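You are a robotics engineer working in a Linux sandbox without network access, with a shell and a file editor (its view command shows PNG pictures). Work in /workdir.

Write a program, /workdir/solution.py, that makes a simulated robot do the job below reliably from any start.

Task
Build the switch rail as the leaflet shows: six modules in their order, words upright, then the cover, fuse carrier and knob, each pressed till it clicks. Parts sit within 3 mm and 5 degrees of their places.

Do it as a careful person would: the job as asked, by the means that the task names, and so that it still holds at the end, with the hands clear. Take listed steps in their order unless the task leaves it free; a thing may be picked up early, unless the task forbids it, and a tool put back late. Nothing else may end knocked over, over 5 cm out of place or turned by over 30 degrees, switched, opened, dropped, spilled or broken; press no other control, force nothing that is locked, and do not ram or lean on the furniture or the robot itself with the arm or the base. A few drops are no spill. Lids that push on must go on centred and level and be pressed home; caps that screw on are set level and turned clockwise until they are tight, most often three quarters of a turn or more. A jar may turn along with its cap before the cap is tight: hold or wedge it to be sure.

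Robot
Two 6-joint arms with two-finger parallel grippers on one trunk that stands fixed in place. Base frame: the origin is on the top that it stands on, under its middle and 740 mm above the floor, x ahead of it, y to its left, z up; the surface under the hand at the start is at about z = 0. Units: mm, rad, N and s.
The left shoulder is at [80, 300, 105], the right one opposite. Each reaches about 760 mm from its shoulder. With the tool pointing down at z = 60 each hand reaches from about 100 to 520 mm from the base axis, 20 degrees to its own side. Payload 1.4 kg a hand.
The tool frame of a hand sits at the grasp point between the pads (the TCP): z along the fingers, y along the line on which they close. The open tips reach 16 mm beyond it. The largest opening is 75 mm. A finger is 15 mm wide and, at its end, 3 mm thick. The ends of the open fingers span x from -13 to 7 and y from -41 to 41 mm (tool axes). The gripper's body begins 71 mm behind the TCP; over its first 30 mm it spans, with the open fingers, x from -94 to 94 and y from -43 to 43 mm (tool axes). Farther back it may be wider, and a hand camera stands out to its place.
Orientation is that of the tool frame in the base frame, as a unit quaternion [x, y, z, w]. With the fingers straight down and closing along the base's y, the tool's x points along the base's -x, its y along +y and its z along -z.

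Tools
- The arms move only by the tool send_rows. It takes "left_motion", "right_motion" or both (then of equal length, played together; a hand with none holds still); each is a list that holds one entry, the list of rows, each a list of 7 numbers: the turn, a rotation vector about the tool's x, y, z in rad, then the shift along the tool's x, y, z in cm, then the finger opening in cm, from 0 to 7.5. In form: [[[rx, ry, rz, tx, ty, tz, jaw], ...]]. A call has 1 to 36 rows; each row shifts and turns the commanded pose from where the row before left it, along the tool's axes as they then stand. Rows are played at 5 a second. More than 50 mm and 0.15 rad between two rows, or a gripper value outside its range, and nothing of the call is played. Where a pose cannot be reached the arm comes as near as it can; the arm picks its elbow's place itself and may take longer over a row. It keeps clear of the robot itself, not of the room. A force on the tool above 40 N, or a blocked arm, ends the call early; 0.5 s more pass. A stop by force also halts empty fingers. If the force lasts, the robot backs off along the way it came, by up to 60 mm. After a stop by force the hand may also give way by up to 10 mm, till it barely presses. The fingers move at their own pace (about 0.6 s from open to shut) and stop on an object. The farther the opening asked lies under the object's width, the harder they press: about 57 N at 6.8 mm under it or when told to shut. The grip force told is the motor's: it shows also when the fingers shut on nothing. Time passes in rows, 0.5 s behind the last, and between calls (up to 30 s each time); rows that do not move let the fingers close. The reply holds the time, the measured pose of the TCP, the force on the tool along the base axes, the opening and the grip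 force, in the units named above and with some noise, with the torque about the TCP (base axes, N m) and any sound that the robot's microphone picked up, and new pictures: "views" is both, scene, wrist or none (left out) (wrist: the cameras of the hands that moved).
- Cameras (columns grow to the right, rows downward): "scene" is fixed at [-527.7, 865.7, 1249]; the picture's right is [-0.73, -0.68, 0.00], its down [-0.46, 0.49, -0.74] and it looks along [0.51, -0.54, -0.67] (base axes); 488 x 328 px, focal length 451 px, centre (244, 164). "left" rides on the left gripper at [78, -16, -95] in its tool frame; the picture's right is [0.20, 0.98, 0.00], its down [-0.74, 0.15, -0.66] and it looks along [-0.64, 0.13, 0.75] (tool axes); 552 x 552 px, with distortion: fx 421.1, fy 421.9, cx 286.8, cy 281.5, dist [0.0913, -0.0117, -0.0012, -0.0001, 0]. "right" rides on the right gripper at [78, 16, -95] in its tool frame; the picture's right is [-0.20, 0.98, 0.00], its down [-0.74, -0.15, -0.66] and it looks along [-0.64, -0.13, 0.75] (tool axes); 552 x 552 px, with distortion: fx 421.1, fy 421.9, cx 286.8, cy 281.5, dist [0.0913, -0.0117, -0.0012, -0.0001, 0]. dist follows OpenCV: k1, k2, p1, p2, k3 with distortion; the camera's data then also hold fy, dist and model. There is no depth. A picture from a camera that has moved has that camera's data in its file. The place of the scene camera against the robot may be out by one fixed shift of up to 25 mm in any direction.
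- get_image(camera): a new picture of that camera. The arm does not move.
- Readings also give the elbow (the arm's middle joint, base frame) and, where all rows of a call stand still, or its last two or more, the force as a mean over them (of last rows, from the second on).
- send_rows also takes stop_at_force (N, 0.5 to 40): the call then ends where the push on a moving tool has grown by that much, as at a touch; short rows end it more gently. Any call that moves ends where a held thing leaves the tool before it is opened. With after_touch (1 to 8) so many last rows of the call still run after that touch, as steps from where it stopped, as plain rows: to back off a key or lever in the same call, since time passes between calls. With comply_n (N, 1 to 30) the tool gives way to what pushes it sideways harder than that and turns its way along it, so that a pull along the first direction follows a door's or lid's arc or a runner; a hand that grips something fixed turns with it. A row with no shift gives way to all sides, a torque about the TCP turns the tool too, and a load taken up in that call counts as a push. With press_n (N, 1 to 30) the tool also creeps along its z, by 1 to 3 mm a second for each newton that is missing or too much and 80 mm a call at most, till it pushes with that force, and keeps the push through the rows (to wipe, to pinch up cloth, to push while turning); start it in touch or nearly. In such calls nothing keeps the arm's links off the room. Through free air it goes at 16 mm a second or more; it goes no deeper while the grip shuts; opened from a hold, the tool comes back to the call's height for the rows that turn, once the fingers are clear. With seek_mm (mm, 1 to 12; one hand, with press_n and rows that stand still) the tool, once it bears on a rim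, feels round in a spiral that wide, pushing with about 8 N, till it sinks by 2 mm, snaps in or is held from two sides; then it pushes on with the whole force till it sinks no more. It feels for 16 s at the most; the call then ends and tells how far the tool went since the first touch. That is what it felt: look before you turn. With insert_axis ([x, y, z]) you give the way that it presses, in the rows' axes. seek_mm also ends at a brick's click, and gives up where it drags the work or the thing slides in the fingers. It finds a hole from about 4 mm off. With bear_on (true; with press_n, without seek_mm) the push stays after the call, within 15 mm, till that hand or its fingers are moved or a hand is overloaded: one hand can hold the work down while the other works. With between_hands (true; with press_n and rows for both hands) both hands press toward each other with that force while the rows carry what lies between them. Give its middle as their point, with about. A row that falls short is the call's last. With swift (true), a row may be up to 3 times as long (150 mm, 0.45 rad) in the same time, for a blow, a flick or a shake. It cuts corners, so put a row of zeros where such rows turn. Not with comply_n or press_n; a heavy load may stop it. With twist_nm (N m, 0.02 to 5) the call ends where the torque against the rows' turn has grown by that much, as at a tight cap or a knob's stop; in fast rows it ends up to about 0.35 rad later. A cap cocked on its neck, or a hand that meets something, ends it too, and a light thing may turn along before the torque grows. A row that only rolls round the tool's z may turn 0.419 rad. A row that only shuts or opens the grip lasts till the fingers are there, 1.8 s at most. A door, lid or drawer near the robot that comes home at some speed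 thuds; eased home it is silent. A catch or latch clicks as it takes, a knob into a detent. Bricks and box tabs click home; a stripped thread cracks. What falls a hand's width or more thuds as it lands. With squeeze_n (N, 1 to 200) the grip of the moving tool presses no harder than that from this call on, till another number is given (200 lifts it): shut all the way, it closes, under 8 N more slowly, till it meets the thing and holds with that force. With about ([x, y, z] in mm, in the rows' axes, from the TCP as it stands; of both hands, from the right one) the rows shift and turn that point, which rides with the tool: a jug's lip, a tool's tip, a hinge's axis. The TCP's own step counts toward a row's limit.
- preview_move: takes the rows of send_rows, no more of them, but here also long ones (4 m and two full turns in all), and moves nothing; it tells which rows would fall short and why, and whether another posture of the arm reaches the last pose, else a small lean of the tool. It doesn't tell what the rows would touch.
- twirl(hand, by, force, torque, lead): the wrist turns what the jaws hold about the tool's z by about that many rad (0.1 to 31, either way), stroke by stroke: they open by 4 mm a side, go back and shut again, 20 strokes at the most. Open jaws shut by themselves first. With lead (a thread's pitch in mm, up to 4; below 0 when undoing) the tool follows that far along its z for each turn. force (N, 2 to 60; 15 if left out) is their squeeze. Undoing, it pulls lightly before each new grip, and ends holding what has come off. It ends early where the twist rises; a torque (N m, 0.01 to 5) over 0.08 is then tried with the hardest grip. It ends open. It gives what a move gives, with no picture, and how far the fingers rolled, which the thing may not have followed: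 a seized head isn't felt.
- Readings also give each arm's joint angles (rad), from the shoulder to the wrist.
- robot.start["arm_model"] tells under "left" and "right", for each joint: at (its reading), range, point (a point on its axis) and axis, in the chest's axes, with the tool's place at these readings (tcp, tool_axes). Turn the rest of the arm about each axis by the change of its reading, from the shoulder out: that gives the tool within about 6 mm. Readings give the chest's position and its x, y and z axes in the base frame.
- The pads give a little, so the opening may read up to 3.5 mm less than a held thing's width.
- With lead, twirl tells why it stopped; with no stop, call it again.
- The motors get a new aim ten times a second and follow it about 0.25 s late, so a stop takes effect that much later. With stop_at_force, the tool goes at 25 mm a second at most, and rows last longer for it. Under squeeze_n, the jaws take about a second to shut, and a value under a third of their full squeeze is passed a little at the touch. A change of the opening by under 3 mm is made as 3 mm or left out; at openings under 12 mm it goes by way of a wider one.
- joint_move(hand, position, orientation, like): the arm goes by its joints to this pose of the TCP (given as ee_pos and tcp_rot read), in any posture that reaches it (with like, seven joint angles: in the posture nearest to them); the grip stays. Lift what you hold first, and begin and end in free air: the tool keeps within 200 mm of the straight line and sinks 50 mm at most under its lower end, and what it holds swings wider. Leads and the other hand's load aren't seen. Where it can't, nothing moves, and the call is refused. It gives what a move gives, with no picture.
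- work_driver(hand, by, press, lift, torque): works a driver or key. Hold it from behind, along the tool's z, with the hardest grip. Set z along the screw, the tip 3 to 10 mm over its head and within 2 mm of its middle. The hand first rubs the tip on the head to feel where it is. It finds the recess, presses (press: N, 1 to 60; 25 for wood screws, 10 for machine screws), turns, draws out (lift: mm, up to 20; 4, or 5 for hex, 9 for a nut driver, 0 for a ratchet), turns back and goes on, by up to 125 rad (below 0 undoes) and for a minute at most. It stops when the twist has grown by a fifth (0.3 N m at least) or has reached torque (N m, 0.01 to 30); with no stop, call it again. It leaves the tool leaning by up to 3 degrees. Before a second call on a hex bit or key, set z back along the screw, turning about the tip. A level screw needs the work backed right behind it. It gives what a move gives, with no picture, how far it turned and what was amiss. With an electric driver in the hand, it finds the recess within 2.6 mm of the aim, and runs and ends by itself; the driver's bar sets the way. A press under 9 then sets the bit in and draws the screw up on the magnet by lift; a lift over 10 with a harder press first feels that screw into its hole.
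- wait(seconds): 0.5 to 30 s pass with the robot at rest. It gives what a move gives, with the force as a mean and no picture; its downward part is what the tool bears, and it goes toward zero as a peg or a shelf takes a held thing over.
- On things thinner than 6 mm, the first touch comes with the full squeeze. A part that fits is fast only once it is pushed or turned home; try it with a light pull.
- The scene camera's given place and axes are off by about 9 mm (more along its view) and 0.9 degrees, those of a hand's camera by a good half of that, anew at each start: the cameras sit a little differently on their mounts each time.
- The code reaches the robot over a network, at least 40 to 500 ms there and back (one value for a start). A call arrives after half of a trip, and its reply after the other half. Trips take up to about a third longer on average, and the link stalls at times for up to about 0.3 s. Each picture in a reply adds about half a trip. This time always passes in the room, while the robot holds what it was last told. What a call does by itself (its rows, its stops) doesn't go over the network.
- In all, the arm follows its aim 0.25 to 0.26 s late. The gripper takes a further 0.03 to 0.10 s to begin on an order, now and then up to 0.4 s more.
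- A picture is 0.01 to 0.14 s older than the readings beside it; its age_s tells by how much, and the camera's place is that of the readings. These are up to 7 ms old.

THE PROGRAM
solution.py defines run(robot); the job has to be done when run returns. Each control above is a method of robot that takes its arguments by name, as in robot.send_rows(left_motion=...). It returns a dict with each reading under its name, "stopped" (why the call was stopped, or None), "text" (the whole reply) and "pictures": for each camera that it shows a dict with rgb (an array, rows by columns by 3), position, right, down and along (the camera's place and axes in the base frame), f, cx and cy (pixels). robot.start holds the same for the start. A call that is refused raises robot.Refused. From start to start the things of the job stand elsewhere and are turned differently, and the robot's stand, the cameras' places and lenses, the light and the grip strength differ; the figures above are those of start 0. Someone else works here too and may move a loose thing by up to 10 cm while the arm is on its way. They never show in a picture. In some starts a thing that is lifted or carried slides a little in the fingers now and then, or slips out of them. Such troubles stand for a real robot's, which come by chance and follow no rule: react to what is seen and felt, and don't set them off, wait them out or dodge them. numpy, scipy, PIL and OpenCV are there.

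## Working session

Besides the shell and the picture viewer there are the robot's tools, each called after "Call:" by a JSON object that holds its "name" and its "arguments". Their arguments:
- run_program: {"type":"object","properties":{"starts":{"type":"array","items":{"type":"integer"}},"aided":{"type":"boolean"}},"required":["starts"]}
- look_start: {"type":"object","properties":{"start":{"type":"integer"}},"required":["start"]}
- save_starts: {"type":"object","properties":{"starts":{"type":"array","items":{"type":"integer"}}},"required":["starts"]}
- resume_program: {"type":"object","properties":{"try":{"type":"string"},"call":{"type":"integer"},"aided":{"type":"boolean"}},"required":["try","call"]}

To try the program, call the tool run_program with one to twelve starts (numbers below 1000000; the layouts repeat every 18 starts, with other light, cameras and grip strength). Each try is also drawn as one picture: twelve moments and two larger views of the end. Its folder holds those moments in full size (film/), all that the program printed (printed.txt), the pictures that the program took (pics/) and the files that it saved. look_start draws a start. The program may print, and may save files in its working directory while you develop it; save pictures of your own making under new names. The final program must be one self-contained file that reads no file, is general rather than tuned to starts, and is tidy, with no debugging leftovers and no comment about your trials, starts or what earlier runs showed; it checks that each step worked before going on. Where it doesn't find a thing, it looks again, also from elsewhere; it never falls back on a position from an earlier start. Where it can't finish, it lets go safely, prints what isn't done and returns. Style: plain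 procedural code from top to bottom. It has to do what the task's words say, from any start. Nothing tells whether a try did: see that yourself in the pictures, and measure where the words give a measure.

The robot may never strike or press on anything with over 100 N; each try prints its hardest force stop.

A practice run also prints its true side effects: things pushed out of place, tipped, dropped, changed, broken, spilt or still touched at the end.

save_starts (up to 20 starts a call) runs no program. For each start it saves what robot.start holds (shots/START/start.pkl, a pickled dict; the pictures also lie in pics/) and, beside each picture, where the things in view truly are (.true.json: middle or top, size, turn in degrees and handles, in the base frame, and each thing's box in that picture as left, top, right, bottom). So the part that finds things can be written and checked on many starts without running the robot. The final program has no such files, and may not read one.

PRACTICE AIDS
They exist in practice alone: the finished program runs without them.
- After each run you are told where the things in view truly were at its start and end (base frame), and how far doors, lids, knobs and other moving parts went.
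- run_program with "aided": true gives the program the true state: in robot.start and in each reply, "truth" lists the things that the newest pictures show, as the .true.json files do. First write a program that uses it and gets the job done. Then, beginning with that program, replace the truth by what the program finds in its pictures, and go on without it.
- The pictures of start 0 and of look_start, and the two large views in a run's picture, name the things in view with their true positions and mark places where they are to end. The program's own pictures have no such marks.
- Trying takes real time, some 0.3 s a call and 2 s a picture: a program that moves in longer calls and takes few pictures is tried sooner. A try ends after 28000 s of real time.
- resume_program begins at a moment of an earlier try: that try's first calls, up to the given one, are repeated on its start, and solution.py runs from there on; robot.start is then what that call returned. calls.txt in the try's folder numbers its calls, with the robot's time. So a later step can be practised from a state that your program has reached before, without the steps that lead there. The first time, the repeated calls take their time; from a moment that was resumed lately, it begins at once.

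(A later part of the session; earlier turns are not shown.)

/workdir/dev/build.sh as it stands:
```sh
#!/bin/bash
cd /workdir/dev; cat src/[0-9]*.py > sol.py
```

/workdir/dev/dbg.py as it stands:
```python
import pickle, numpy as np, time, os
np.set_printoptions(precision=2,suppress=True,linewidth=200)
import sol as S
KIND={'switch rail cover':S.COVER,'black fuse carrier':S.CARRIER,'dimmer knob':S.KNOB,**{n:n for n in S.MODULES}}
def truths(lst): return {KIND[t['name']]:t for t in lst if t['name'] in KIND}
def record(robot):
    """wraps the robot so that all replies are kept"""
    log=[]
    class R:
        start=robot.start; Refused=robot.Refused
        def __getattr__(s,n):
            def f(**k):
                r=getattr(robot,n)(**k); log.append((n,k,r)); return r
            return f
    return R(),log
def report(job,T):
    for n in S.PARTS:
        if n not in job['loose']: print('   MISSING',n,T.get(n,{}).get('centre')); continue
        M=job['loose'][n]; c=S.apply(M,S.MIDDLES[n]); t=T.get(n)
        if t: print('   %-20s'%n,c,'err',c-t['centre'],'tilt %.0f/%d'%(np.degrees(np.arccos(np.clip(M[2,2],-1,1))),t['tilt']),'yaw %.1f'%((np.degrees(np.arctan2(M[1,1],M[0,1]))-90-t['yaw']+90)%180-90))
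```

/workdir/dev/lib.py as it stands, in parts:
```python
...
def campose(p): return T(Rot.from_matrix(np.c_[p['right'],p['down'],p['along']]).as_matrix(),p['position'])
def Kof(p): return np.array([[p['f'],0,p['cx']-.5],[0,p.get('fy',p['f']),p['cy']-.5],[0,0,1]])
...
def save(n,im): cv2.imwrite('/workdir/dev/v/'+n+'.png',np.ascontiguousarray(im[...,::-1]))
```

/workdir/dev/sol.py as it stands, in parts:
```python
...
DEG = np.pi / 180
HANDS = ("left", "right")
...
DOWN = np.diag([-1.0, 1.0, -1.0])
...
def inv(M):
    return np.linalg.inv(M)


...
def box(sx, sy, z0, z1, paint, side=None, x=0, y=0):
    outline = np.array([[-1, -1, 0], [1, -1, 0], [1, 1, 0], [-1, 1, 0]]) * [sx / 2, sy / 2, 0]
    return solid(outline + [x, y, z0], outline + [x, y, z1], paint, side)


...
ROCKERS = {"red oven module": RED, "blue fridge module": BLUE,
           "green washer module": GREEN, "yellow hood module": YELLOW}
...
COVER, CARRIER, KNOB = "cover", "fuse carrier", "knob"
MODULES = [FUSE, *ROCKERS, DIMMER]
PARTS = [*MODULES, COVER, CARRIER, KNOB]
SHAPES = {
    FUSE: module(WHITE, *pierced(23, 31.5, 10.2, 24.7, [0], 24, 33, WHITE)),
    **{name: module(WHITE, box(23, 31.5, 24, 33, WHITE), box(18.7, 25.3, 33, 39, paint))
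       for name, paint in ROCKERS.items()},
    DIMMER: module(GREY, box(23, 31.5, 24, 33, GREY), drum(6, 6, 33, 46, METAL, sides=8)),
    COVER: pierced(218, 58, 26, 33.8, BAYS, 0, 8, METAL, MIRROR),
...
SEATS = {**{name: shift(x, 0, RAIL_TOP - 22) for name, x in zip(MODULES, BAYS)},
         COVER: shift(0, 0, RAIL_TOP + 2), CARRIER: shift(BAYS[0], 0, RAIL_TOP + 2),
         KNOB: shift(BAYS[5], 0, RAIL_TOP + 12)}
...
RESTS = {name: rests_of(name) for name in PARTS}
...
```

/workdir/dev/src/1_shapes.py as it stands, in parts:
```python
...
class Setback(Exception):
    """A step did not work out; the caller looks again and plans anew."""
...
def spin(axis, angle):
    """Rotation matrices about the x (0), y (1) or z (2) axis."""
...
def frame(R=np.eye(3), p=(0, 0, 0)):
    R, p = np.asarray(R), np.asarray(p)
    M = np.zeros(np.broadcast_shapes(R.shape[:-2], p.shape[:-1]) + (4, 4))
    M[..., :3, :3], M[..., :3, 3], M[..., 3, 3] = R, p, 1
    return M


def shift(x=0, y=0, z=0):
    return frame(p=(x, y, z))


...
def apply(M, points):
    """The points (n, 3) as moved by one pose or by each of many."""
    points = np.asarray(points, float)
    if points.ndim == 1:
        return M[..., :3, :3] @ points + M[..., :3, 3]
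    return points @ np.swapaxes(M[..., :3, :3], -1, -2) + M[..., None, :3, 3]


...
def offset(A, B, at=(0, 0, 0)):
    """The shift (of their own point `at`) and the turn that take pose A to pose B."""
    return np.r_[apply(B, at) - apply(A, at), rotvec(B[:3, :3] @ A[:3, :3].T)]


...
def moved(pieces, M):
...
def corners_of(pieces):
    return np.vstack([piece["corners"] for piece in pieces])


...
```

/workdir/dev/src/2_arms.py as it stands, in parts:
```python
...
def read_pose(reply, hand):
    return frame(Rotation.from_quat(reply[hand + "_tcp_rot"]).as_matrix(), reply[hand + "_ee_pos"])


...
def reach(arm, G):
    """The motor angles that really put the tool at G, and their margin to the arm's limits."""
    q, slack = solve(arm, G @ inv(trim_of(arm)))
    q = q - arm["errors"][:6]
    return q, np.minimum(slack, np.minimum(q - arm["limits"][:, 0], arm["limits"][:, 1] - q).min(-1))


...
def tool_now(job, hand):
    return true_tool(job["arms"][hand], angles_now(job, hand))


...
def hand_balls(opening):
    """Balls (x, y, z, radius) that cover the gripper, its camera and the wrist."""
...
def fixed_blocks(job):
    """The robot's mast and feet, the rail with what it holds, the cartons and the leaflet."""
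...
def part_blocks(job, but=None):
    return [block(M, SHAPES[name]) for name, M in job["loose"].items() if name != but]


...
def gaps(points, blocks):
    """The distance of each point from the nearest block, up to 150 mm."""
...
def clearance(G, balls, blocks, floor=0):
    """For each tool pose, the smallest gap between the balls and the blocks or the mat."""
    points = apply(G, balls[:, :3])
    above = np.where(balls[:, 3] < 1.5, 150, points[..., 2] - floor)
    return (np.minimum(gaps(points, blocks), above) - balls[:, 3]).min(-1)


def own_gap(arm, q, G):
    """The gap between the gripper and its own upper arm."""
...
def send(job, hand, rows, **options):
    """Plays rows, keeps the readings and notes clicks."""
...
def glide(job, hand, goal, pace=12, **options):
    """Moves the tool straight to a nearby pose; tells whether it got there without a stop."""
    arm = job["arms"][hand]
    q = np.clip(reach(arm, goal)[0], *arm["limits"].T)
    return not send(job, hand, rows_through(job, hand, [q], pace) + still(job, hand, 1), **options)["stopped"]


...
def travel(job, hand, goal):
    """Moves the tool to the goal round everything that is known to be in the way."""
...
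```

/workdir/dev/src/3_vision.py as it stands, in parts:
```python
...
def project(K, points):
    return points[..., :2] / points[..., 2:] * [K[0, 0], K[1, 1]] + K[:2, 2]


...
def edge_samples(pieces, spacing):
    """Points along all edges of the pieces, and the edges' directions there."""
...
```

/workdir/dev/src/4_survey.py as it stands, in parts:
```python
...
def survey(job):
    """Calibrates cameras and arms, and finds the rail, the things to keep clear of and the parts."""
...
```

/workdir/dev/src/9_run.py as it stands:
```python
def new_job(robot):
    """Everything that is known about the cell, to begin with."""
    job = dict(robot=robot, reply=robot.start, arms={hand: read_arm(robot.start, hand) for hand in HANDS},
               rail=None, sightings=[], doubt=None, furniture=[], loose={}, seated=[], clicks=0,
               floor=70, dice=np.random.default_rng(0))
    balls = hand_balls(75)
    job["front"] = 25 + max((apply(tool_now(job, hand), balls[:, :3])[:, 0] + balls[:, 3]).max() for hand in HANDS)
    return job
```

```bash
cd /workdir/dev; cat > src/5_plan.py <<'EOF'
# ---------------------------------------------------------------- planning regrasps

FLIP = frame(spin(2, np.pi))
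YAWS = np.arange(24) * 15 * DEG


def grasps_round(axis, point, width, depth, angles, cost=0.0, final=False, spare=16):
    """Grasps that close along the part's x or y at a point, the tips going depth mm past it."""
    level = spin(2, 90 * DEG * (1 - axis)) @ DOWN
    return [dict(pose=frame(spin(axis, angle * DEG) @ level @ spin(2, roll), point) @ shift(z=depth - 15.5),
                 width=width, opening=min(75, width + spare), cost=cost, final=final)
            for angle in angles for roll in (0, np.pi)]


def grasps_of(name):
    """The ways to hold a part; with the final ones it can be pressed into its seat."""
    round_about = np.arange(-180, 180, 7.5)
    if name in MODULES:
        return (grasps_round(1, (0, 0, 25.5), 31.5, 0, [0], final=True, spare=12)
                + grasps_round(1, (0, 0, 23), 46, 6, round_about)
                + grasps_round(0, (0, 0, 23), 28, 6, round_about, 1.0))
    if name == CARRIER:
        return (grasps_round(1, (0, 0, 11), 27, 0, [0], final=True)
                + grasps_round(1, (0, 0, 13), 27, 3, round_about, 0.5)
                + grasps_round(0, (0, 0, 13), 16, 3, round_about, 1.0))
    if name == KNOB:
        level = grasps_round(1, (0, 0, 7), 28, 0, [0], final=True) + grasps_round(1, (0, 0, 9), 28, 3, [-30, -15, 15, 30])
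        return ([dict(grasp, pose=frame(spin(2, yaw)) @ grasp["pose"]) for grasp in level for yaw in YAWS[:12]]
                + grasps_round(1, (0, 0, 9), 28, 4, round_about, 0.5))
    tilts = [-20, -10, 0, 10, 20]
    return ([grasp for x in (0, -31, 31) for grasp in grasps_round(1, (x, 0, 2), 58, 0, [0], abs(x) / 20, True)]
            + [grasp for x in (0, -31, 31) for grasp in grasps_round(1, (x, 0, 3), 58, 0, tilts, 0.5 + abs(x) / 20)]
            + [grasp for x in (0, -31, 31) for grasp in grasps_round(0, (x, 0, 3), 5, 0, tilts, 1.5 + abs(x) / 20)])


GRASPS = {name: grasps_of(name) for name in PARTS}


def grasp_costs(job, name, poses, blocks, tips=True):
    """How awkward each grasp is on the part at each pose, by (pose, hand and grasp); inf where it can't be done."""
    grasps, tables = GRASPS[name], []
    held = np.array([grasp["pose"] for grasp in grasps])
    ends = apply(held, [(x, y, 15.5) for x in (-5, 6) for y in (-20, 20)])
    lowest = (ends @ poses[:, 2, :3].T + poses[:, 2, 3]).min(1).T
    level = abs(poses[:, 2, :3] @ held[:, :3, 1].T) < 0.2
    i, j = np.nonzero((poses[:, 2, :3] @ held[:, :3, 2].T < -0.6) & level & (lowest > 1.5))
    G = poses[i] @ held[j]
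    openings = np.array([grasp["opening"] for grasp in grasps])[j]
    for arm in job["arms"].values():
        q, margin = reach(arm, G)
        margin = np.minimum(margin, reach(arm, shift(z=35) @ G)[1])
        gap = np.full(len(G), -np.inf)
        for opening in np.unique(openings):
            balls, rows = hand_balls(opening), (openings == opening) & (margin > 0.02)
            balls = balls if tips else balls[balls[:, 3] > 5]
            gap[rows] = np.minimum(clearance(G[rows], balls, blocks), own_gap(arm, q[rows], G[rows]))
        cost = 4 * np.exp(-np.clip(gap, 0, 99) / 4) + 4 * np.exp(-np.clip(margin, 0, 9) / 0.07) + G[:, 2, 2] + 1
        table = np.full((len(poses), len(grasps)), np.inf)
        table[i, j] = np.where(gap > 0, cost, np.inf)
        tables.append(table + [grasp["cost"] / 2 for grasp in grasps])
    return np.hstack(tables)


def staging_poses(job, name, blocks):
    """Poses at free spots of the mat, by (spot and rest, yaw), and how cramped each is."""
    grid = np.dstack(np.meshgrid(np.arange(110, 450, 15), np.arange(-450, 451, 15), 10.0)[:3]).reshape(-1, 3, order="F")
    stretch = np.min([np.hypot(*(grid - arm["points"][0])[:, :2].T) for arm in job["arms"].values()], axis=0)
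    room, spots = np.minimum(gaps(grid, blocks), 110) - abs(stretch - 290) / 4, []
    while len(spots) < 26 and room.max() > 20:
        spots.append(grid[room.argmax()] * [1, 1, 0])
        room[np.linalg.norm(grid - grid[room.argmax()], axis=1) < 55] = 0
    rests = RESTS[name][{COVER: [0], KNOB: [0, 2]}.get(name, [0, 1])]
    poses = np.array([frame(spin(2, YAWS), spot) @ rest for spot in spots for rest in rests])
    gap = gaps(apply(poses, edge_samples([box(*np.ptp(corners_of(SHAPES[name]), axis=0)[:2], 0, 8, MAT)], 40)[0]), blocks).min(-1)
    return poses, np.where(gap > 18, 3 * np.exp(-gap / 20), np.inf)


def plan(job, name):
    """The next step of the best way to seat the part: hand, grasp, and where to put it (None: its seat)."""
    pose, blocks = job["loose"][name], fixed_blocks(job) + part_blocks(job, name)
    turns = [np.eye(4)] if name in ROCKERS else [frame(spin(2, yaw)) for yaw in (YAWS if name == KNOB else (0, np.pi))]
    seats = job["rail"] @ SEATS[name] @ np.array(turns)
    others = dict(job, seated=[])
    at_seat = grasp_costs(job, name, seats, fixed_blocks(others) + part_blocks(job, name), tips=False)
    finish = np.where([grasp["final"] for grasp in GRASPS[name]] * 2, at_seat.min(0), np.inf)
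    first = grasp_costs(job, name, pose[None], blocks)[0] + job["failures"][name]
    choice, target = (first + finish).argmin(), None
    if first[choice] + finish[choice] > 2:
        poses, cramp = staging_poses(job, name, blocks)
        table = grasp_costs(job, name, poses.reshape(-1, 4, 4), blocks, tips=False) + cramp.reshape(-1, 1)
        to_go = (table + finish).min(1)
        for _ in range(3):
            to_go = np.minimum(to_go, 3 + (table + (table + to_go[:, None]).min(0)).min(1))
        if name in ROCKERS and name not in job["read"]:
            upright = (poses[..., 2, 2] > 0.9).ravel()
            either = (to_go + np.roll(to_go.reshape(cramp.shape), 12, axis=1).ravel()) / 2
            to_go = np.where(upright, either, np.inf)
            for _ in range(2):
                to_go = np.where(upright, either, np.minimum(to_go, 3 + (table + (table + to_go[:, None]).min(0)).min(1)))
        poses = poses.reshape(-1, 4, 4)
        way = np.linalg.norm(poses[:, :3, 3] - pose[:3, 3], axis=1) + np.linalg.norm(poses[:, :3, 3] - seats[0, :3, 3], axis=1)
        total = 3 + first + table + (to_go + way / 500)[:, None]
        if total.min() < first[choice] + finish[choice]:
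            spot, choice = np.unravel_index(total.argmin(), total.shape)
            target = poses[spot]
        job["dbg"] = total.min()
    if target is None and np.isinf(first[choice] + finish[choice]):
        raise Setback("no way to take the %s where it lies" % name)
    hand, index = divmod(choice, len(GRASPS[name]))
    return HANDS[hand], GRASPS[name][index], target, first[choice]
EOF
cat > tplan.py <<'EOF'
from dbg import *
import json,sys
def truepose(t,sgn=-1):
    R=S.spin(2,np.radians(t['yaw']))@S.spin(1,sgn*np.radians(t['tilt']))
    return S.frame(R,np.array(t['centre'])-R@[0,0,t['size'][2]/2])
def fake(s):
    st=pickle.load(open(f'/workdir/shots/{s}/start.pkl','rb'))
    class R: start=st
    job=S.new_job(R); job['floor']=0
    T={t['name']:t for t in json.load(open(f'/workdir/shots/{s}/pics/000_scene.true.json'))['things']}
    for n,t in T.items():
        if n in KIND:
            M=truepose(t); M[2,3]-=S.apply(M,S.corners_of(S.SHAPES[KIND[n]]))[:,2].min(); job['loose'][KIND[n]]=M
    c=np.array(T['rail housing carton']['centre'])
    job['rail']=S.frame(S.spin(2,-np.pi/2),(c[0]-215,c[1]-500,0))
    for n in ('rail housing carton','rail module carton'):
        t=T[n]; job['furniture'].append(('carton',S.frame(S.spin(2,np.radians(t['yaw'])),(*t['centre'][:2],0))))
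    t=T['switch rail leaflet']; job['furniture'].append(('leaflet',S.frame(S.spin(2,np.radians(t['yaw'])),(*t['centre'][:2],0))@S.shift(0,-96.5,0)))
    return job
if __name__=='__main__':
  for s in map(int,sys.argv[1:]):
    job=fake(s); t0=time.time(); print('start',s,'missing',[n for n in S.PARTS if n not in job['loose']])
    for n in S.PARTS:
        if n not in job['loose']: continue
        out=[]
        for k in range(6):
            M=job['loose'][n]
            if M[2,2]>.9 and n in S.ROCKERS: job['read'].add(n)
            try: h,g,tg,c=S.plan(job,n)
            except S.Setback as e: out.append('FAIL '+str(e)+str(M[:2,3])); break
            G=M@g['pose']; tilt=lambda G:np.degrees(np.arccos(-G[2,2]))*np.sign(G[2,0])
            if tg is None: out.append('%s seat c%.1f'%(h[0],c)); break
            out.append('%s w%d %+.0f>%+.0f (%d,%d) c%.1f T%.1f'%(h[0],g['width'],tilt(G),tilt(tg@g['pose']),*tg[:2,3],c,job['dbg'])); job['loose'][n]=tg
        print('  %-6s'%n[:6],' | '.join(out))
        del job['loose'][n]; job['seated'].append(n)
    print('  time',time.time()-t0)
EOF
python3 - <<'EOF'
import re
p='/workdir/dev/src/9_run.py'
s=open(p).read()
s=s.replace("floor=70, dice","read=set(), failures={name: np.zeros(2 * len(GRASPS[name])) for name in PARTS},\n               floor=70, dice")
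open(p,'w').write(s)
p='/workdir/dev/src/5_plan.py'
s=open(p).read()
s=s.replace("""np.dstack(np.meshgrid(np.arange(110, 450, 15), np.arange(-450, 451, 15), 10.0)[:3]).reshape(-1, 3, order="F")""","""np.array([(x, y, 10.0) for x in range(110, 450, 15) for y in range(-450, 451, 15)])""")
open(p,'w').write(s)
EOF
./build.sh; python3 tplan.py 7 0
```

```text
start 7 missing []
  white  r seat c0.1
  red ov l w46 +30>+30 (303,223) c2.0 T11.0 | l w46 -45>+38 (275,270) c0.5 T4.9 | l seat c0.1
  blue f l w46 -37>+45 (245,210) c0.8 T6.4 | l seat c0.0
  green  r w46 -14>-15 (130,-73) c0.1 T7.6 | r w46 -45>+38 (170,-150) c0.5 T4.7 | r seat c0.0
  yellow l w46 -23>-23 (284,226) c0.2 T8.2 | r w46 -45>+38 (170,-150) c0.5 T5.3 | r seat c0.0
  grey d FAIL no way to take the grey dimmer module where it lies[382.7   37.67]
  cover  r seat c0.0
  fuse c r w27 +0>+0 (140,-90) c0.0 T4.5 | l seat c0.0
  knob   l w28 -15>-15 (155,-30) c0.0 T4.2 | r seat c0.0
  time 14.314783811569214
start 0 missing []
  white  r seat c0.5
  red ov r w46 -7>-7 (430,-191) c0.0 T7.6 | r w46 -45>+38 (425,-210) c0.5 T4.6 | r seat c0.1
  blue f l w46 +0>+0 (258,283) c0.2 T8.1 | r w46 -45>+38 (425,-210) c0.5 T5.5 | r seat c0.1
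  green  r w46 -37>+45 (275,-390) c1.0 T6.0 | r seat c0.0
  yellow l w46 +0>+0 (264,120) c0.0 T7.6 | l w46 -45>+38 (170,75) c0.5 T5.0 | r seat c0.2
  grey d l w46 -44>+38 (170,75) c0.5 T5.2 | r seat c0.2
  cover  r seat c2.2
  fuse c r seat c0.2
  knob   r seat c0.0
  time 9.18651270866394
```

```bash
cd /workdir/dev; (python3 tplan.py 1 2 3 4 5 6 8 9 > /tmp/a.txt &  python3 tplan.py 10 11 12 13 14 15 16 17 > /tmp/b.txt; wait); cat /tmp/a.txt /tmp/b.txt | grep -E "start|FAIL|c[2-9]\.|T1[0-9]"
```

```text
start 1 missing ['white fuse module']
  grey d FAIL no way to take the grey dimmer module where it lies[183.44  -2.5 ]
start 2 missing []
start 3 missing ['red oven module']
start 4 missing []
  blue f r w46 -37>+45 (230,-315) c2.7 T7.7 | r seat c0.1
  fuse c FAIL no way to take the fuse carrier where it lies[ 147. -219.]
start 5 missing ['fuse carrier']
  green  r w46 +37>-45 (395,-375) c2.6 T6.6 | r seat c0.0
start 6 missing ['fuse carrier']
  yellow FAIL no way to take the yellow hood module where it lies[364.98   7.07]
start 8 missing ['grey dimmer module']
start 9 missing []
  grey d FAIL no way to take the grey dimmer module where it lies[ 221.08 -101.96]
start 10 missing ['red oven module']
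  green  FAIL no way to take the green washer module where it lies[ 267.69 -261.  ]
  fuse c FAIL no way to take the fuse carrier where it lies[195. -57.]
start 11 missing []
  fuse c r w16 -38>-38 (380,60) c3.2 T7.9 | l seat c0.1
start 12 missing []
  green  r w46 +37>-45 (245,-360) c3.2 T7.3 | r seat c0.0
start 13 missing []
  green  r w46 +14>+15 (239,-373) c2.2 T9.6 | r w46 +37>-45 (290,-390) c0.6 T4.7 | r seat c0.0
  yellow FAIL no way to take the yellow hood module where it lies[224.32 -95.76]
start 14 missing []
start 15 missing ['grey dimmer module']
  red ov r w46 -37>+45 (290,-315) c2.1 T7.3 | r seat c0.0
  fuse c l seat c3.4
start 16 missing []
  cover  r seat c2.7
start 17 missing []
  fuse c l seat c2.5
```

```bash
cd /workdir/dev; cat > tplan2.py <<'EOF'
from tplan import *
import cv2
ims=[]
for s,n in ((7,S.DIMMER),(1,S.DIMMER),(4,S.CARRIER),(6,'yellow hood module'),(9,S.DIMMER),(10,'green washer module'),(10,S.CARRIER),(13,'yellow hood module')):
    job=fake(s)
    for m in S.PARTS[:S.PARTS.index(n)]:
        job['loose'].pop(m,None); job['seated'].append(m)
    M=job['loose'][n]; c=M[:3,3]; im=np.full((300,300,3),255,np.uint8)
    px=lambda P: np.round(np.c_[150-(P[:,1]-c[1]),150-(P[:,0]-c[0])]).astype(np.int32)
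    for pcs,col in [(S.moved(S.SHAPES['rail'],job['rail']),(0,0,0))]+[(S.moved(S.SHAPES[k],P),(255,0,0) if k==n else (0,0,255)) for k,P in list(job['loose'].items())+job['furniture']]:
        for p in pcs: cv2.polylines(im,[cv2.convexHull(px(p['corners']))],True,col)
    cv2.putText(im,'%d %s'%(s,n[:6]),(3,12),0,.5,(0,0,0)); cv2.rectangle(im,(0,0),(299,299),(0,0,0)); ims.append(im)
    blocks=S.fixed_blocks(job)+S.part_blocks(job,n); res=[]
    for h,arm in job['arms'].items():
        for g in S.GRASPS[n]:
            G=M@g['pose']
            if G[2,2]>-.6 or abs(G[2,1])>.2: continue
            q,mg=S.reach(arm,G); b=S.hand_balls(g['opening']); P=S.apply(G,b[:,:3]); gp=S.gaps(P,blocks)-b[:,3]
            if mg>0 and S.clearance(G,b,[])>0: res.append((round(float(gp.min()),1),h[0],g['width'],round(np.degrees(np.arccos(-G[2,2]))*np.sign(G[2,0])),round(float(mg),2),round(float(S.reach(arm,S.shift(z=35)@G)[1]),2),round(float(S.own_gap(arm,q,G))),b[gp.argmin()].round()))
    print(s,n); [print('   ',r) for r in sorted(res,key=lambda r:-r[0])[:3]]
cv2.imwrite('v/a.png',np.vstack([np.hstack(ims[:4]),np.hstack(ims[4:])])[...,::-1])
EOF
python3 tplan2.py
```

```text
7 grey dimmer module
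    (1.1, 'r', 46, -38, 0.09, -0.05, 143, array([-5., 31., 16.,  0.]))
    (0.2, 'r', 46, -30, 0.16, 0.02, 156, array([-5., 31., 16.,  0.]))
    (-0.3, 'l', 46, -7, 0.57, 0.44, 142, array([  6., -34.,  16.,   0.]))
1 grey dimmer module
    (-5.6, 'l', 46, 16, 0.29, 0.17, 105, array([-26.,  52., -42.,   4.]))
    (-5.6, 'r', 46, -38, 0.67, 0.77, 116, array([  6., -52., -42.,   4.]))
    (-6.1, 'l', 46, 8, 0.43, 0.3, 115, array([-21.,  48., -32.,   3.]))
4 fuse carrier
    (1.1, 'r', 16, 45, 0.42, 0.25, -4, array([  8., -52., -84.,  22.]))
    (-2.6, 'l', 27, -23, 0.19, 0.0, 176, array([-80.,  18., -84.,  22.]))
    (-3.2, 'r', 16, 23, 0.48, 0.3, -25, array([  8.,  52., -84.,  22.]))
6 yellow hood module
    (-4.4, 'r', 46, -29, 0.79, 0.66, 219, array([ 6., 34., 16.,  0.]))
    (-4.6, 'r', 46, -37, 0.9, 0.77, 222, array([ 6., 34., 16.,  0.]))
    (-4.8, 'r', 46, 29, 0.15, 0.15, 209, array([  6., -35.,  11.,   0.]))
9 grey dimmer module
    (-2.2, 'l', 46, -46, 1.0, 1.0, 250, array([-5., 34., 16.,  0.]))
    (-2.2, 'r', 46, -46, 0.34, 0.34, 98, array([-5., 34., 16.,  0.]))
    (-2.4, 'r', 46, 23, 0.67, 0.55, 100, array([  6., -35.,  11.,   0.]))
10 green washer module
    (-1.5, 'r', 46, 14, 0.4, 0.27, 56, array([ 0., 34., 16.,  0.]))
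    (-1.9, 'r', 46, -30, 0.44, 0.56, 10, array([ 6., 35., 11.,  0.]))
    (-2.2, 'r', 46, 29, 0.16, 0.04, 53, array([ 0., 34., 16.,  0.]))
10 fuse carrier
    (-2.1, 'r', 16, -45, 0.32, 0.43, 54, array([ -5., -19.,  16.,   0.]))
    (-2.2, 'r', 16, -38, 0.45, 0.56, 50, array([ -5., -19.,  16.,   0.]))
    (-2.7, 'l', 16, 23, 0.12, -0.0, 128, array([ 6., 20., 11.,  0.]))
13 yellow hood module
    (-1.6, 'l', 46, -16, 0.66, 0.53, 177, array([-4., 35.,  6.,  1.]))
    (-1.7, 'r', 46, 16, 0.44, 0.31, 95, array([  6., -35.,   6.,   1.]))
    (-1.8, 'r', 46, 0, 0.62, 0.48, 97, array([  6., -35.,   6.,   1.]))
```

View /workdir/dev/v/a.png

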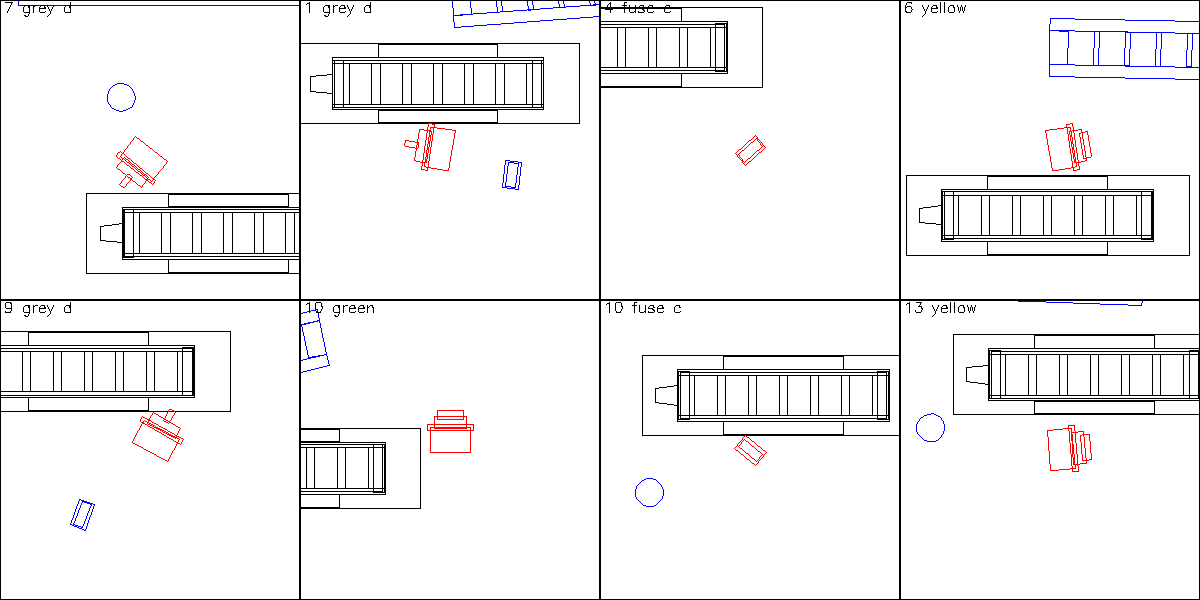

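```bash
cd /workdir/dev; cat > t12.py <<'EOF'
from tplan import *
from lib import *
ims=[]
for s,n in ((1,S.DIMMER),(6,'yellow hood module'),(9,S.DIMMER),(10,S.CARRIER)):
    job=fake(s); p=job['robot'].start['pictures']['scene']; C=campose(p); K=Kof(p)
    uv=S.project(K,S.apply(S.inv(C),job['loose'][n][:3,3])).astype(int)
    im=p['rgb'][uv[1]-30:uv[1]+30,uv[0]-30:uv[0]+30]
    ims.append(cv2.resize(im,None,fx=5,fy=5,interpolation=cv2.INTER_CUBIC))
save('a',np.hstack(ims))
EOF
python3 t12.py; ls ../runs/002_start1/pics | head -30
```

```text
000_left.json
000_left.png
000_right.json
000_right.png
000_scene.json
000_scene.png
```

View /workdir/dev/v/a.png

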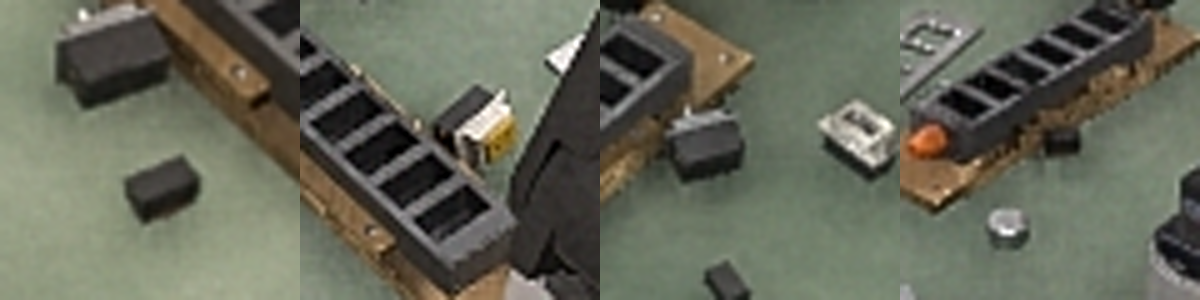

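```bash
cd /workdir/dev; cat > src/5_plan.py <<'EOF'
# ---------------------------------------------------------------- planning regrasps

FLIP = frame(spin(2, np.pi))
YAWS = np.arange(24) * 15 * DEG


def grasps_round(axis, point, width, depth, angles, cost=0.0, final=False):
    """Grasps that close along one of the part's axes at a point, the tips going depth mm past it."""
    level = [spin(2, 90 * DEG), np.eye(3), spin(1, 90 * DEG) @ spin(2, 90 * DEG)][axis] @ DOWN
    return [dict(pose=frame(spin(axis, angle * DEG) @ level @ spin(2, roll), point) @ shift(z=depth - 15.5),
                 width=width, cost=cost, final=final) for angle in angles for roll in (0, np.pi)]


def grasps_of(name):
    """The ways to hold a part; with the final ones it can be pressed into its seat."""
    around, leans = np.arange(-180, 180, 7.5), np.arange(-30, 31, 15)
    if name in MODULES:
        height = corners_of(SHAPES[name])[:, 2].max()
        return (grasps_round(1, (0, 0, 25.5), 31.5, 0, [0], final=True)
                + grasps_round(1, (0, 0, 23), 46, 6, around)
                + grasps_round(0, (0, 0, 23), 28, 6, around, 0.5)
                + grasps_round(1, (0, 0, 23), 46, -2, [*leans - 82, *leans + 82], 1.5)
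                + grasps_round(2, (0, 0, height / 2), height, 4, [*leans, *leans + 180], 1.5))
    if name == CARRIER:
        return (grasps_round(1, (0, 0, 11), 27, 0, [0], final=True)
                + grasps_round(1, (0, 0, 13), 27, 3, around, 0.3)
                + grasps_round(0, (0, 0, 13), 16, 3, around, 0.5)
                + [grasp for y in (-8, 8) for grasp in grasps_round(0, (0, y, 12.5), 16, 0, leans, 1.5)])
    if name == KNOB:
        level = grasps_round(1, (0, 0, 7), 28, 0, [0], final=True) + grasps_round(1, (0, 0, 9), 28, 3, [-30, -15, 15, 30])
        return ([dict(grasp, pose=frame(spin(2, yaw)) @ grasp["pose"]) for grasp in level for yaw in YAWS[:12]]
                + grasps_round(1, (0, 0, 9), 28, 4, around, 0.3))
    return [grasp for x in (0, -31, 31) for grasp in
            grasps_round(1, (x, 0, 2), 58, 0, [0], abs(x) / 30, final=True)
            + grasps_round(1, (x, 0, 3.5), 58, 0, leans / 1.5, 0.3 + abs(x) / 30)
            + grasps_round(0, (x, 0, 3.5), 5, 0, leans / 1.5, 1 + abs(x) / 30)]


GRASPS = {name: grasps_of(name) for name in PARTS}


def hover_over(G):
    return shift(z=8) @ G @ shift(z=-27)


def grasp_costs(job, name, poses, blocks, spare=None):
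    """How awkward each grasp is, by (pose of the part, hand and grasp); inf where it can't be done.

    The fingertips count only where spare tells how much wider than the part they open.
    """
    grasps, tables = GRASPS[name], []
    held = np.array([grasp["pose"] for grasp in grasps])
    ends = apply(held, [(x, y, 15.5) for x in (-5, 6) for y in (-20, 20)])
    lowest = (ends @ poses[:, 2, :3].T + poses[:, 2, 3]).min(1).T
    level = abs(poses[:, 2, :3] @ held[:, :3, 1].T) < 0.2
    i, j = np.nonzero((poses[:, 2, :3] @ held[:, :3, 2].T < -0.6) & level & (lowest > 1.4))
    G, widths = poses[i] @ held[j], np.array([grasp["width"] for grasp in grasps])[j]
    for arm in job["arms"].values():
        q, margin = reach(arm, G)
        margin = np.minimum(margin, reach(arm, hover_over(G))[1])
        gap = np.full(len(G), -np.inf)
        for width in np.unique(widths):
            balls, rows = hand_balls(width + (spare or 0)), (widths == width) & (margin > 0.01)
            balls = balls if spare else balls[balls[:, 3] > 5]
            gap[rows] = np.minimum(clearance(G[rows], balls, blocks), own_gap(arm, q[rows], G[rows]))
        cost = 4 * np.exp(-np.maximum(gap, -9) / 4) + 4 * np.exp(-np.maximum(margin, 0) / 0.07) + G[:, 2, 2] + 1
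        table = np.full((len(poses), len(grasps)), np.inf)
        table[i, j] = np.where(gap > -4, cost, np.inf)
        tables.append(table + [grasp["cost"] for grasp in grasps])
    return np.hstack(tables)


def staging_poses(job, name, blocks):
    """Poses at free spots of the mat, by (spot and rest, yaw), and how cramped each is."""
    grid = np.array([(x, y, 10.0) for x in range(110, 450, 15) for y in range(-450, 451, 15)])
    stretch = np.min([np.hypot(*(grid - arm["points"][0])[:, :2].T) for arm in job["arms"].values()], axis=0)
    room, spots = np.minimum(gaps(grid, blocks), 110) - abs(stretch - 290) / 4, []
    while len(spots) < 26 and room.max() > 20:
        spots.append(grid[room.argmax()] * [1, 1, 0])
        room[np.linalg.norm(grid - grid[room.argmax()], axis=1) < 55] = 0
    rests = RESTS[name][{COVER: [0], KNOB: [0, 2]}.get(name, [0, 1])]
    poses = np.array([frame(spin(2, YAWS), spot) @ rest for spot in spots for rest in rests])
    outline = edge_samples([box(*np.ptp(corners_of(SHAPES[name]), axis=0)[:2], 0, 8, MAT)], 40)[0]
    gap = gaps(apply(poses, outline), blocks).min(-1)
    return poses, np.where(gap > 18, 3 * np.exp(-gap / 20), np.inf)


def plan(job, name):
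    """The next step of the best way to seat the part: hand, grasp, and where to put it (None: its seat)."""
    pose, blocks = job["loose"][name], fixed_blocks(job) + part_blocks(job, name)
    turns = [np.eye(4)] if name in ROCKERS else [frame(spin(2, yaw)) for yaw in (YAWS if name == KNOB else (0, np.pi))]
    seats = job["rail"] @ SEATS[name] @ np.array(turns)
    at_seat = grasp_costs(job, name, seats, blocks)
    finish = np.where([grasp["final"] for grasp in GRASPS[name]] * 2, at_seat.min(0), np.inf)
    wide, narrow = (grasp_costs(job, name, pose[None], blocks, spare)[0] for spare in (14, 7))
    first = np.minimum(wide, narrow + 1) + job["failures"][name]
    choice, target = (first + finish).argmin(), None
    if first[choice] + finish[choice] > 3:
        poses, cramp = staging_poses(job, name, blocks)
        table = grasp_costs(job, name, poses.reshape(-1, 4, 4), blocks) + cramp.reshape(-1, 1)
        regrasp = lambda to_go: np.minimum(to_go, 3 + (table + (table + to_go[:, None]).min(0)).min(1))
        to_go = regrasp(regrasp(regrasp((table + finish).min(1))))
        if name in ROCKERS and name not in job["read"]:
            upright = (poses[..., 2, 2] > 0.9).ravel()
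            either = (to_go + np.roll(to_go.reshape(cramp.shape), 12, axis=1).ravel()) / 2
            to_go = np.where(upright, either, regrasp(regrasp(np.where(upright, either, np.inf))))
        poses = poses.reshape(-1, 4, 4)
        way = sum(np.linalg.norm(poses[:, :3, 3] - end[:3, 3], axis=1) for end in (pose, seats[0]))
        total = 3 + first + table + (to_go + way / 500)[:, None]
        if total.min() < first[choice] + finish[choice]:
            spot, choice = np.unravel_index(total.argmin(), total.shape)
            target = poses[spot]
        job["dbg"] = total.min()
    if target is None and np.isinf(first[choice] + finish[choice]):
        raise Setback("no way to take the %s where it lies" % name)
    grasp = GRASPS[name][choice % len(GRASPS[name])]
    opening = grasp["width"] + (14 if wide[choice] <= narrow[choice] + 1 else 7)
    return HANDS[choice // len(GRASPS[name])], dict(grasp, opening=opening, number=choice), target, first[choice]
EOF
python3 - <<'EOF'
p='/workdir/dev/tplan.py'
s=open(p).read()
s=s.replace("""    T={t['name']:t for t in json.load(open(f'/workdir/shots/{s}/pics/000_scene.true.json'))['things']}""","""    T={t['name']:t for c in ('scene','left','right') for t in json.load(open(f'/workdir/shots/{s}/pics/000_{c}.true.json'))['things']}""")
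s=s.replace("'%s w%d %+.0f","'%s w%d/%d %+.0f").replace("g['width'],tilt(G)","g['width'],g['opening'],tilt(G)")
open(p,'w').write(s)
EOF
./build.sh; (python3 tplan.py 0 1 2 3 4 5 6 7 8 > /tmp/a.txt &  python3 tplan.py 9 10 11 12 13 14 15 16 17 > /tmp/b.txt; wait); cat /tmp/a.txt /tmp/b.txt | grep -E "start|FAIL|c[2-9]\.|c1[0-9]|T1[0-9]"; cat /tmp/a.txt /tmp/b.txt | grep -c "|.*|"; grep time /tmp/a.txt | head -3
```

```text
start 0 missing []
  cover  r seat c2.2
start 1 missing ['white fuse module']
  grey d r w46/60 -17>-17 (276,-298) c2.0 T11.6 | r w46/60 -45>+38 (260,-315) c0.5 T4.5 | r seat c0.0
start 2 missing []
  green  r w46/60 -37>+45 (320,-300) c3.3 T8.4 | r seat c0.0
start 3 missing ['red oven module']
start 4 missing []
  blue f r w46/60 -37>+45 (230,-315) c2.7 T7.7 | r seat c0.1
  fuse c l w27/41 -23>-23 (380,-90) c9.4 T14.0 | r seat c0.0
start 5 missing ['fuse carrier']
start 6 missing ['fuse carrier']
  yellow l w39/53 +8>+8 (130,-73) c1.6 T11.1 | r w46/60 -45>+38 (170,-150) c0.5 T4.8 | r seat c0.0
start 7 missing []
  red ov l w46/60 +30>+30 (303,223) c1.7 T10.7 | l w46/60 -45>+38 (275,270) c0.5 T4.9 | l seat c0.1
  grey d l w46/60 -7>-7 (340,202) c3.8 T11.6 | l w46/60 +37>-45 (155,-30) c0.6 T5.0 | r seat c0.0
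start 8 missing ['grey dimmer module']
start 9 missing []
  grey d r w46/53 +23>+23 (295,-292) c5.5 T13.1 | r w46/60 +37>-45 (290,-315) c0.6 T4.4 | r seat c0.0
  knob   r seat c3.8
start 10 missing ['red oven module']
  green  r w39/53 -17>-17 (295,-326) c1.6 T10.6 | r w46/60 +37>-45 (290,-345) c0.6 T4.6 | r seat c0.0
  fuse c r seat c7.5
start 11 missing []
  fuse c r w16/30 -38>-38 (380,60) c3.0 T7.7 | l seat c0.1
start 12 missing []
  green  r w46/60 +37>-45 (245,-360) c3.2 T7.3 | r seat c0.0
start 13 missing []
  green  r w46/60 +14>+15 (239,-373) c2.2 T9.7 | r w46/60 +37>-45 (290,-390) c0.6 T4.7 | r seat c0.0
  yellow l w39/53 -17>-17 (173,-114) c1.6 T10.5 | r w46/60 -45>+38 (155,-120) c0.5 T4.5 | r seat c0.0
start 14 missing []
start 15 missing ['grey dimmer module']
  cover  r seat c3.1
  fuse c l seat c3.2
start 16 missing []
  cover  r seat c3.0
start 17 missing []
  fuse c l seat c2.5
47
  time 35.53468942642212
  time 42.30762791633606
  time 44.00006866455078
```

```bash
cd /workdir; tail -3 runs/007_start7/calls.txt
cat > solution.py <<'EOF'
import sys; sys.path.insert(0,'/workdir/dev')
from dbg import *
def run(robot):
    job=pickle.load(open('/workdir/runs/007_start7/survey.pkl','rb'))[2]; job['robot']=robot; job['reply']=robot.start
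    h='right'; arm=job['arms'][h]
    G=S.frame(S.spin(2,0.5)@S.DOWN,(230,-300,60))
    S.travel(job,h,G)
    print('after travel',S.offset(S.tool_now(job,h),G)*[1,1,1,57,57,57])
    for i in range(4):
        S.glide(job,h,G); print('glide',S.offset(S.tool_now(job,h),G)*[1,1,1,57,57,57],job['reply']['right_wrist_force'])
    P0=S.read_pose(job['reply'],h)
    def show(t): print(t,(S.offset(np.eye(4),S.inv(P0)@S.read_pose(job['reply'],h))*[1,1,1,57,57,57]),job['reply']['right_wrist_force'],job['reply']['t'])
    for ax in (3,4,5,2,0):
        c=0
        for d in (.5,.5,.5,.5,1,1,-.5,-.5,-.5,-.5,-1,-1):
            row=[0]*6+[1.]; row[ax]=d/10 if ax>2 else d/57.3; c+=d
            S.send(job,h,[row]); show('ax%d %.1f'%(ax,c))
    G=S.frame(S.spin(2,0.5)@S.DOWN,(230,-300,10))
    S.glide(job,h,G,stop_at_force=5); print(S.tool_now(job,h)[:3,3]); print(job['reply']['text'])
    for i in range(6):
        S.send(job,h,[[0,0,0,0,0,.2,1]]); print(S.tool_now(job,h)[:3,3],job['reply']['right_wrist_force'])
    S.send(job,h,[[0,0,0,0,0,-1,1]]*3); print(S.tool_now(job,h)[:3,3],job['reply']['right_wrist_force'])
EOF
```

```text
49 122.7 s get_image
50 129.8 s send_rows
51 130.2 s get_image
```

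Call:
{"name": "resume_program", "arguments": {"try": "007_start7", "call": 50}}

```text
start 7: the program ran to its end; ended at 217 s after 73 calls; force stops 1, the hardest at 41 N; side effects: none; picture: runs/008_start7/film.png
truly, at the start (base frame, mm): white fuse module middle [390.0, -131.0, 17.0], turned 137.0 degrees; red oven module middle [145.0, -224.0, 14.0], turned 35.0 degrees; blue fridge module middle [235.0, 140.0, 14.0], turned -35.0 degrees; green washer module middle [140.0, -139.0, 14.0], turned 161.0 degrees; yellow hood module middle [401.0, 331.0, 14.0], turned -131.0 degrees; grey dimmer module middle [365.0, 52.0, 14.0], turned -39.0 degrees; switch rail cover middle [370.0, -268.0, 4.0], turned 173.0 degrees; black fuse carrier middle [350.0, -378.0, 10.0], turned -21.0 degrees; dimmer knob middle [436.0, 67.0, 9.0], turned -21.0 degrees; rail housing carton middle [515.0, 460.0, 30.0], turned -92.0 degrees; rail module carton middle [515.0, -540.0, 30.0], turned -88.0 degrees; switch rail leaflet middle [624.0, -40.0, 133.0], turned -90.0 degrees
truly, at the end (base frame, mm): white fuse module middle [390.0, -131.0, 17.0], turned 137.0 degrees; red oven module middle [145.0, -224.0, 14.0], turned 35.0 degrees; green washer module middle [140.0, -139.0, 14.0], turned 161.0 degrees; yellow hood module middle [401.0, 331.0, 14.0], turned -131.0 degrees; switch rail cover middle [370.0, -268.0, 4.0], turned 173.0 degrees; black fuse carrier middle [350.0, -378.0, 10.0], turned -21.0 degrees; switch rail leaflet middle [624.0, -40.0, 133.0], turned -90.0 degrees; rail module carton middle [515.0, -540.0, 30.0], turned -88.0 degrees
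84.7
ax2 3.5 [ 0.36  0.18  0.    0.05 -0.22  3.63] [0.1, 0.9, 0.1] 185.7
ax2 3.0 [ 0.4  -0.35  0.1   0.13 -0.08  3.29] [-1.1, -0.5, -0.4] 186.9
ax2 2.5 [ 0.27 -0.31  0.3  -0.    0.    2.82] [-0.7, 0.1, 0.7] 188.0
ax2 2.0 [ 0.36 -0.49  0.5  -0.    0.    2.46] [-0.9, -0.1, 0.4] 189.1
ax2 1.0 [-0.14 -0.18  0.8  -0.03  0.11  1.41] [0.4, -0.9, 0.5] 190.1
ax2 0.0 [-0.36 -0.18  0.8  -0.03  0.11  0.36] [1.3, -1.1, 0.4] 191.2
ax0 0.5 [-0.23  0.67  0.8   0.22  0.05 -0.11] [0.7, 0.3, 0.1] 192.3
ax0 1.0 [ 0.08  1.17  0.8   0.47 -0.01 -0.22] [0.8, 0.5, 0.4] 193.4
ax0 1.5 [ 0.04  0.58  0.4   1.24 -0.29  0.03] [0.8, -0.8, 0.3] 194.5
ax0 2.0 [ 0.09  0.05  0.5   1.77 -0.05 -0.22] [1.0, -1.0, 0.0] 195.7
ax0 3.0 [ 0.27 -0.09  0.2   2.93 -0.    0.  ] [-1.2, -0.9, -0.2] 196.8
ax0 4.0 [ 0.13 -0.04  0.1   3.57 -0.2  -0.24] [1.0, 0.2, 1.0] 197.9
ax0 3.5 [ 0.09  0.05  0.1   3.57 -0.2  -0.24] [1.0, -0.7, -0.3] 199.0
ax0 3.0 [-0.85 -0.54 -0.    3.18 -0.06 -0.11] [-1.3, 0.2, -0.5] 200.1
ax0 2.5 [-0.67 -0.67  0.3   3.04  0.03  0.  ] [-1.1, 0.2, -1.0] 201.3
ax0 2.0 [-0.44 -0.67  0.2   2.38 -0.13  0.25] [-1.3, 0.3, -0.6] 202.5
ax0 1.0 [-0.27 -0.14  0.2   1.08 -0.09  0.36] [0.1, 0.1, -0.8] 203.7
ax0 0.0 [-0.04 -0.8   0.4   0.3  -0.28  0.03] [-1.1, 0.5, 0.1] 204.8
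[ 229.2  -299.43   15.2 ]
t: 208.0
left_ee_pos: [269.5, -28.5, 131.5]
left_tcp_rot: [-0.138, 0.97, -0.18, 0.091]
left_wrist_force: [0.1, -0.5, 0.5]
left_moment: [-0.03, 0.02, 0.01]
left_grip_width: 15.0
left_grip_force: 0.1
left_joint angles: [0.885, 0.14, 0.0, 1.707, 0.89, 1.539, 1.173]
left_elbow: [95.9, 255.9, 366.0]
right_ee_pos: [227.5, -300.2, 16.0]
right_tcp_rot: [-0.233, 0.972, -0.003, -0.001]
right_wrist_force: [0.5, -1.3, 1.3]
right_moment: [0.02, 0.06, 0.0]
right_grip_width: 15.0
right_grip_force: 0.1
right_joint angles: [0.099, -0.148, 0.0, 2.41, 0.881, 1.576, -0.37]
right_elbow: [40.9, -302.0, 365.8]
right joints allow a turn about the tool's z of: [2.618, -1.745]
chest position: [-0.0, 0.2, 104.9]
chest axes: [[1.0, 0.0, 0.0], [0.0, 1.0, 0.0], [0.0, 0.0, 1.0]]
stopped in row 6 (right hand): the force on the tool changed by as much as was asked; the commanded pose now lies on the row's line, as far along as the tool got
[ 228.79 -298.82   15.  ] [1.6, 0.6, 8.6]
[ 228.59 -298.72   14.7 ] [2.5, 1.1, 17.9]
[ 228.39 -299.23   14.29] [1.8, 1.6, 23.4]
[ 226.38 -299.13   12.38] [2.3, 1.4, 24.4]
[ 225.68 -299.43   11.68] [2.9, 2.4, 29.8]
[ 228.39 -299.23   14.49] [2.6, 1.7, 19.0]
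[ 226.77 -299.12   40.41] [-0.5, 0.0, -0.6]
```

```bash
cd /workdir; head -44 runs/008_start7/printed.txt | cut -c1-110
```

```text
after travel [ 3.26 -0.48  0.33  0.02 -0.36  0.01]
glide [-0.14 -0.18  1.25  0.02 -0.36 -0.01] [-1.0, -0.3, -0.9]
glide [-0.86  0.83  0.04 -0.12  0.2   0.12] [-1.2, 0.1, -0.3]
glide [-0.65 -0.39 -0.38  0.05  0.47 -0.35] [1.0, 0.4, -0.5]
glide [-0.15  0.22 -0.15  0.1  -0.22 -0.01] [-1.6, 0.1, -0.5]
ax3 0.5 [ 0.36 -0.27  0.   -0.   -0.    0.  ] [0.6, -0.1, 0.8] 139.0
ax3 1.0 [ 0.36 -0.27  0.   -0.   -0.    0.  ] [0.7, -0.1, 0.3] 140.2
ax3 1.5 [ 1.29  0.32  0.2   0.14 -0.08  0.  ] [0.9, 0.1, -0.1] 141.2
ax3 2.0 [ 1.97  0.1  -0.19  0.03 -0.11  0.03] [1.1, 1.6, -0.3] 142.3
ax3 3.0 [ 2.33  0.06 -0.09  0.03 -0.11  0.03] [0.3, 0.4, 0.9] 143.4
ax3 4.0 [ 3.04 -0.25  0.01  0.14 -0.08  0.14] [1.1, -0.4, 0.0] 144.5
ax3 3.5 [ 3.04 -0.25  0.01  0.14 -0.08  0.14] [0.2, 0.8, 0.7] 145.6
ax3 3.0 [ 2.77  0.06  0.11  0.14 -0.08  0.03] [-1.2, -0.1, 0.5] 146.8
ax3 2.5 [ 2.82 -0.03  0.01  0.14 -0.08  0.03] [-0.7, -0.5, -0.6] 147.9
ax3 2.0 [ 1.97  0.32 -0.8   0.05 -0.22  0.  ] [-0.3, -0.8, 0.3] 148.9
ax3 1.0 [ 1.3  -0.35 -0.3   0.03 -0.11  0.  ] [-1.7, -0.3, -0.5] 150.1
ax3 0.0 [ 0.9  -0.44 -0.1  -0.   -0.    0.  ] [-0.4, -0.3, 0.0] 151.2
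ax4 0.5 [ 0.49  0.14 -0.4   0.   -0.   -0.11] [0.5, -0.2, 0.5] 152.3
ax4 1.0 [ 0.49  0.14 -0.4   0.   -0.   -0.11] [-0.5, -0.2, 0.8] 153.5
ax4 1.5 [ 0.26  1.03 -0.3   0.   -0.   -0.22] [-0.5, -0.4, -0.7] 154.7
ax4 2.0 [ 0.08  2.06 -0.31  0.   -0.   -0.22] [0.6, -1.3, 1.5] 155.8
ax4 3.0 [-0.33  3.31 -0.41  0.   -0.   -0.22] [0.8, -0.2, -0.8] 156.9
ax4 4.0 [-0.25  3.35 -0.41  0.   -0.   -0.33] [0.1, -0.1, -0.1] 158.0
ax4 3.5 [-0.25  3.35 -0.41  0.   -0.   -0.33] [0.3, -0.3, 0.5] 159.2
ax4 3.0 [-0.16  3.17 -0.31  0.   -0.   -0.22] [0.7, 0.2, 0.4] 160.3
ax4 2.5 [ 0.07  2.73 -0.01  0.   -0.   -0.11] [0.5, 1.1, 0.1] 161.4
ax4 2.0 [ 0.03  2.15  0.29 -0.   -0.    0.03] [-0.1, -0.4, 0.7] 162.5
ax4 1.0 [ 0.21  1.79  0.29 -0.   -0.    0.03] [0.2, 0.8, 0.6] 163.6
ax4 0.0 [ 0.71  0.14  0.5  -0.   -0.    0.03] [0.0, 0.4, 0.1] 164.7
ax5 0.5 [ 0.71  0.14  0.4  -0.    0.    0.14] [-0.6, -0.1, 0.0] 165.7
ax5 1.0 [ 0.62  0.1   0.4  -0.    0.    0.14] [-0.9, 1.8, 0.6] 166.8
ax5 1.5 [ 0.63 -0.35  0.9  -0.    0.    0.14] [-0.7, 0.6, 0.5] 167.9
ax5 2.0 [-0.09 -0.49  1.3  -0.   -0.    0.03] [0.1, -0.6, 0.5] 169.1
ax5 3.0 [ 0.22  0.01  2.4  -0.03  0.11  0.03] [1.1, 0.4, 1.2] 170.2
ax5 4.0 [ 0.71 -0.07  3.7  -0.03  0.11  0.03] [0.4, 0.1, 0.4] 171.3
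ax5 3.5 [ 0.79 -0.03  3.7  -0.03  0.11  0.03] [0.4, -0.4, 0.5] 172.5
ax5 3.0 [ 0.66  0.02  3.7  -0.03  0.11  0.03] [-0.5, 0.2, 0.0] 173.6
ax5 2.5 [ 0.08  0.5   3.3   0.   -0.   -0.11] [0.8, 0.6, -0.6] 174.7
ax5 2.0 [-0.01  0.46  3.2   0.   -0.   -0.11] [-0.9, 0.1, -0.3] 175.9
ax5 1.0 [-0.54  0.18  2.    0.   -0.   -0.11] [-1.0, 0.3, -1.6] 176.9
ax5 0.0 [-0.77  0.4   1.    0.   -0.   -0.11] [0.0, 0.1, -0.9] 178.1
ax2 0.5 [-0.68  0.44  0.5   0.16 -0.19  0.14] [1.1, -0.1, -0.3] 179.1
ax2 1.0 [-0.72  0.09  0.2   0.05 -0.22  0.61] [-0.1, 0.2, -0.5] 180.2
ax2 1.5 [-0.45  0.22  0.3   0.14 -0.08  1.3 ] [-0.6, 0.6, -0.6] 181.4
```

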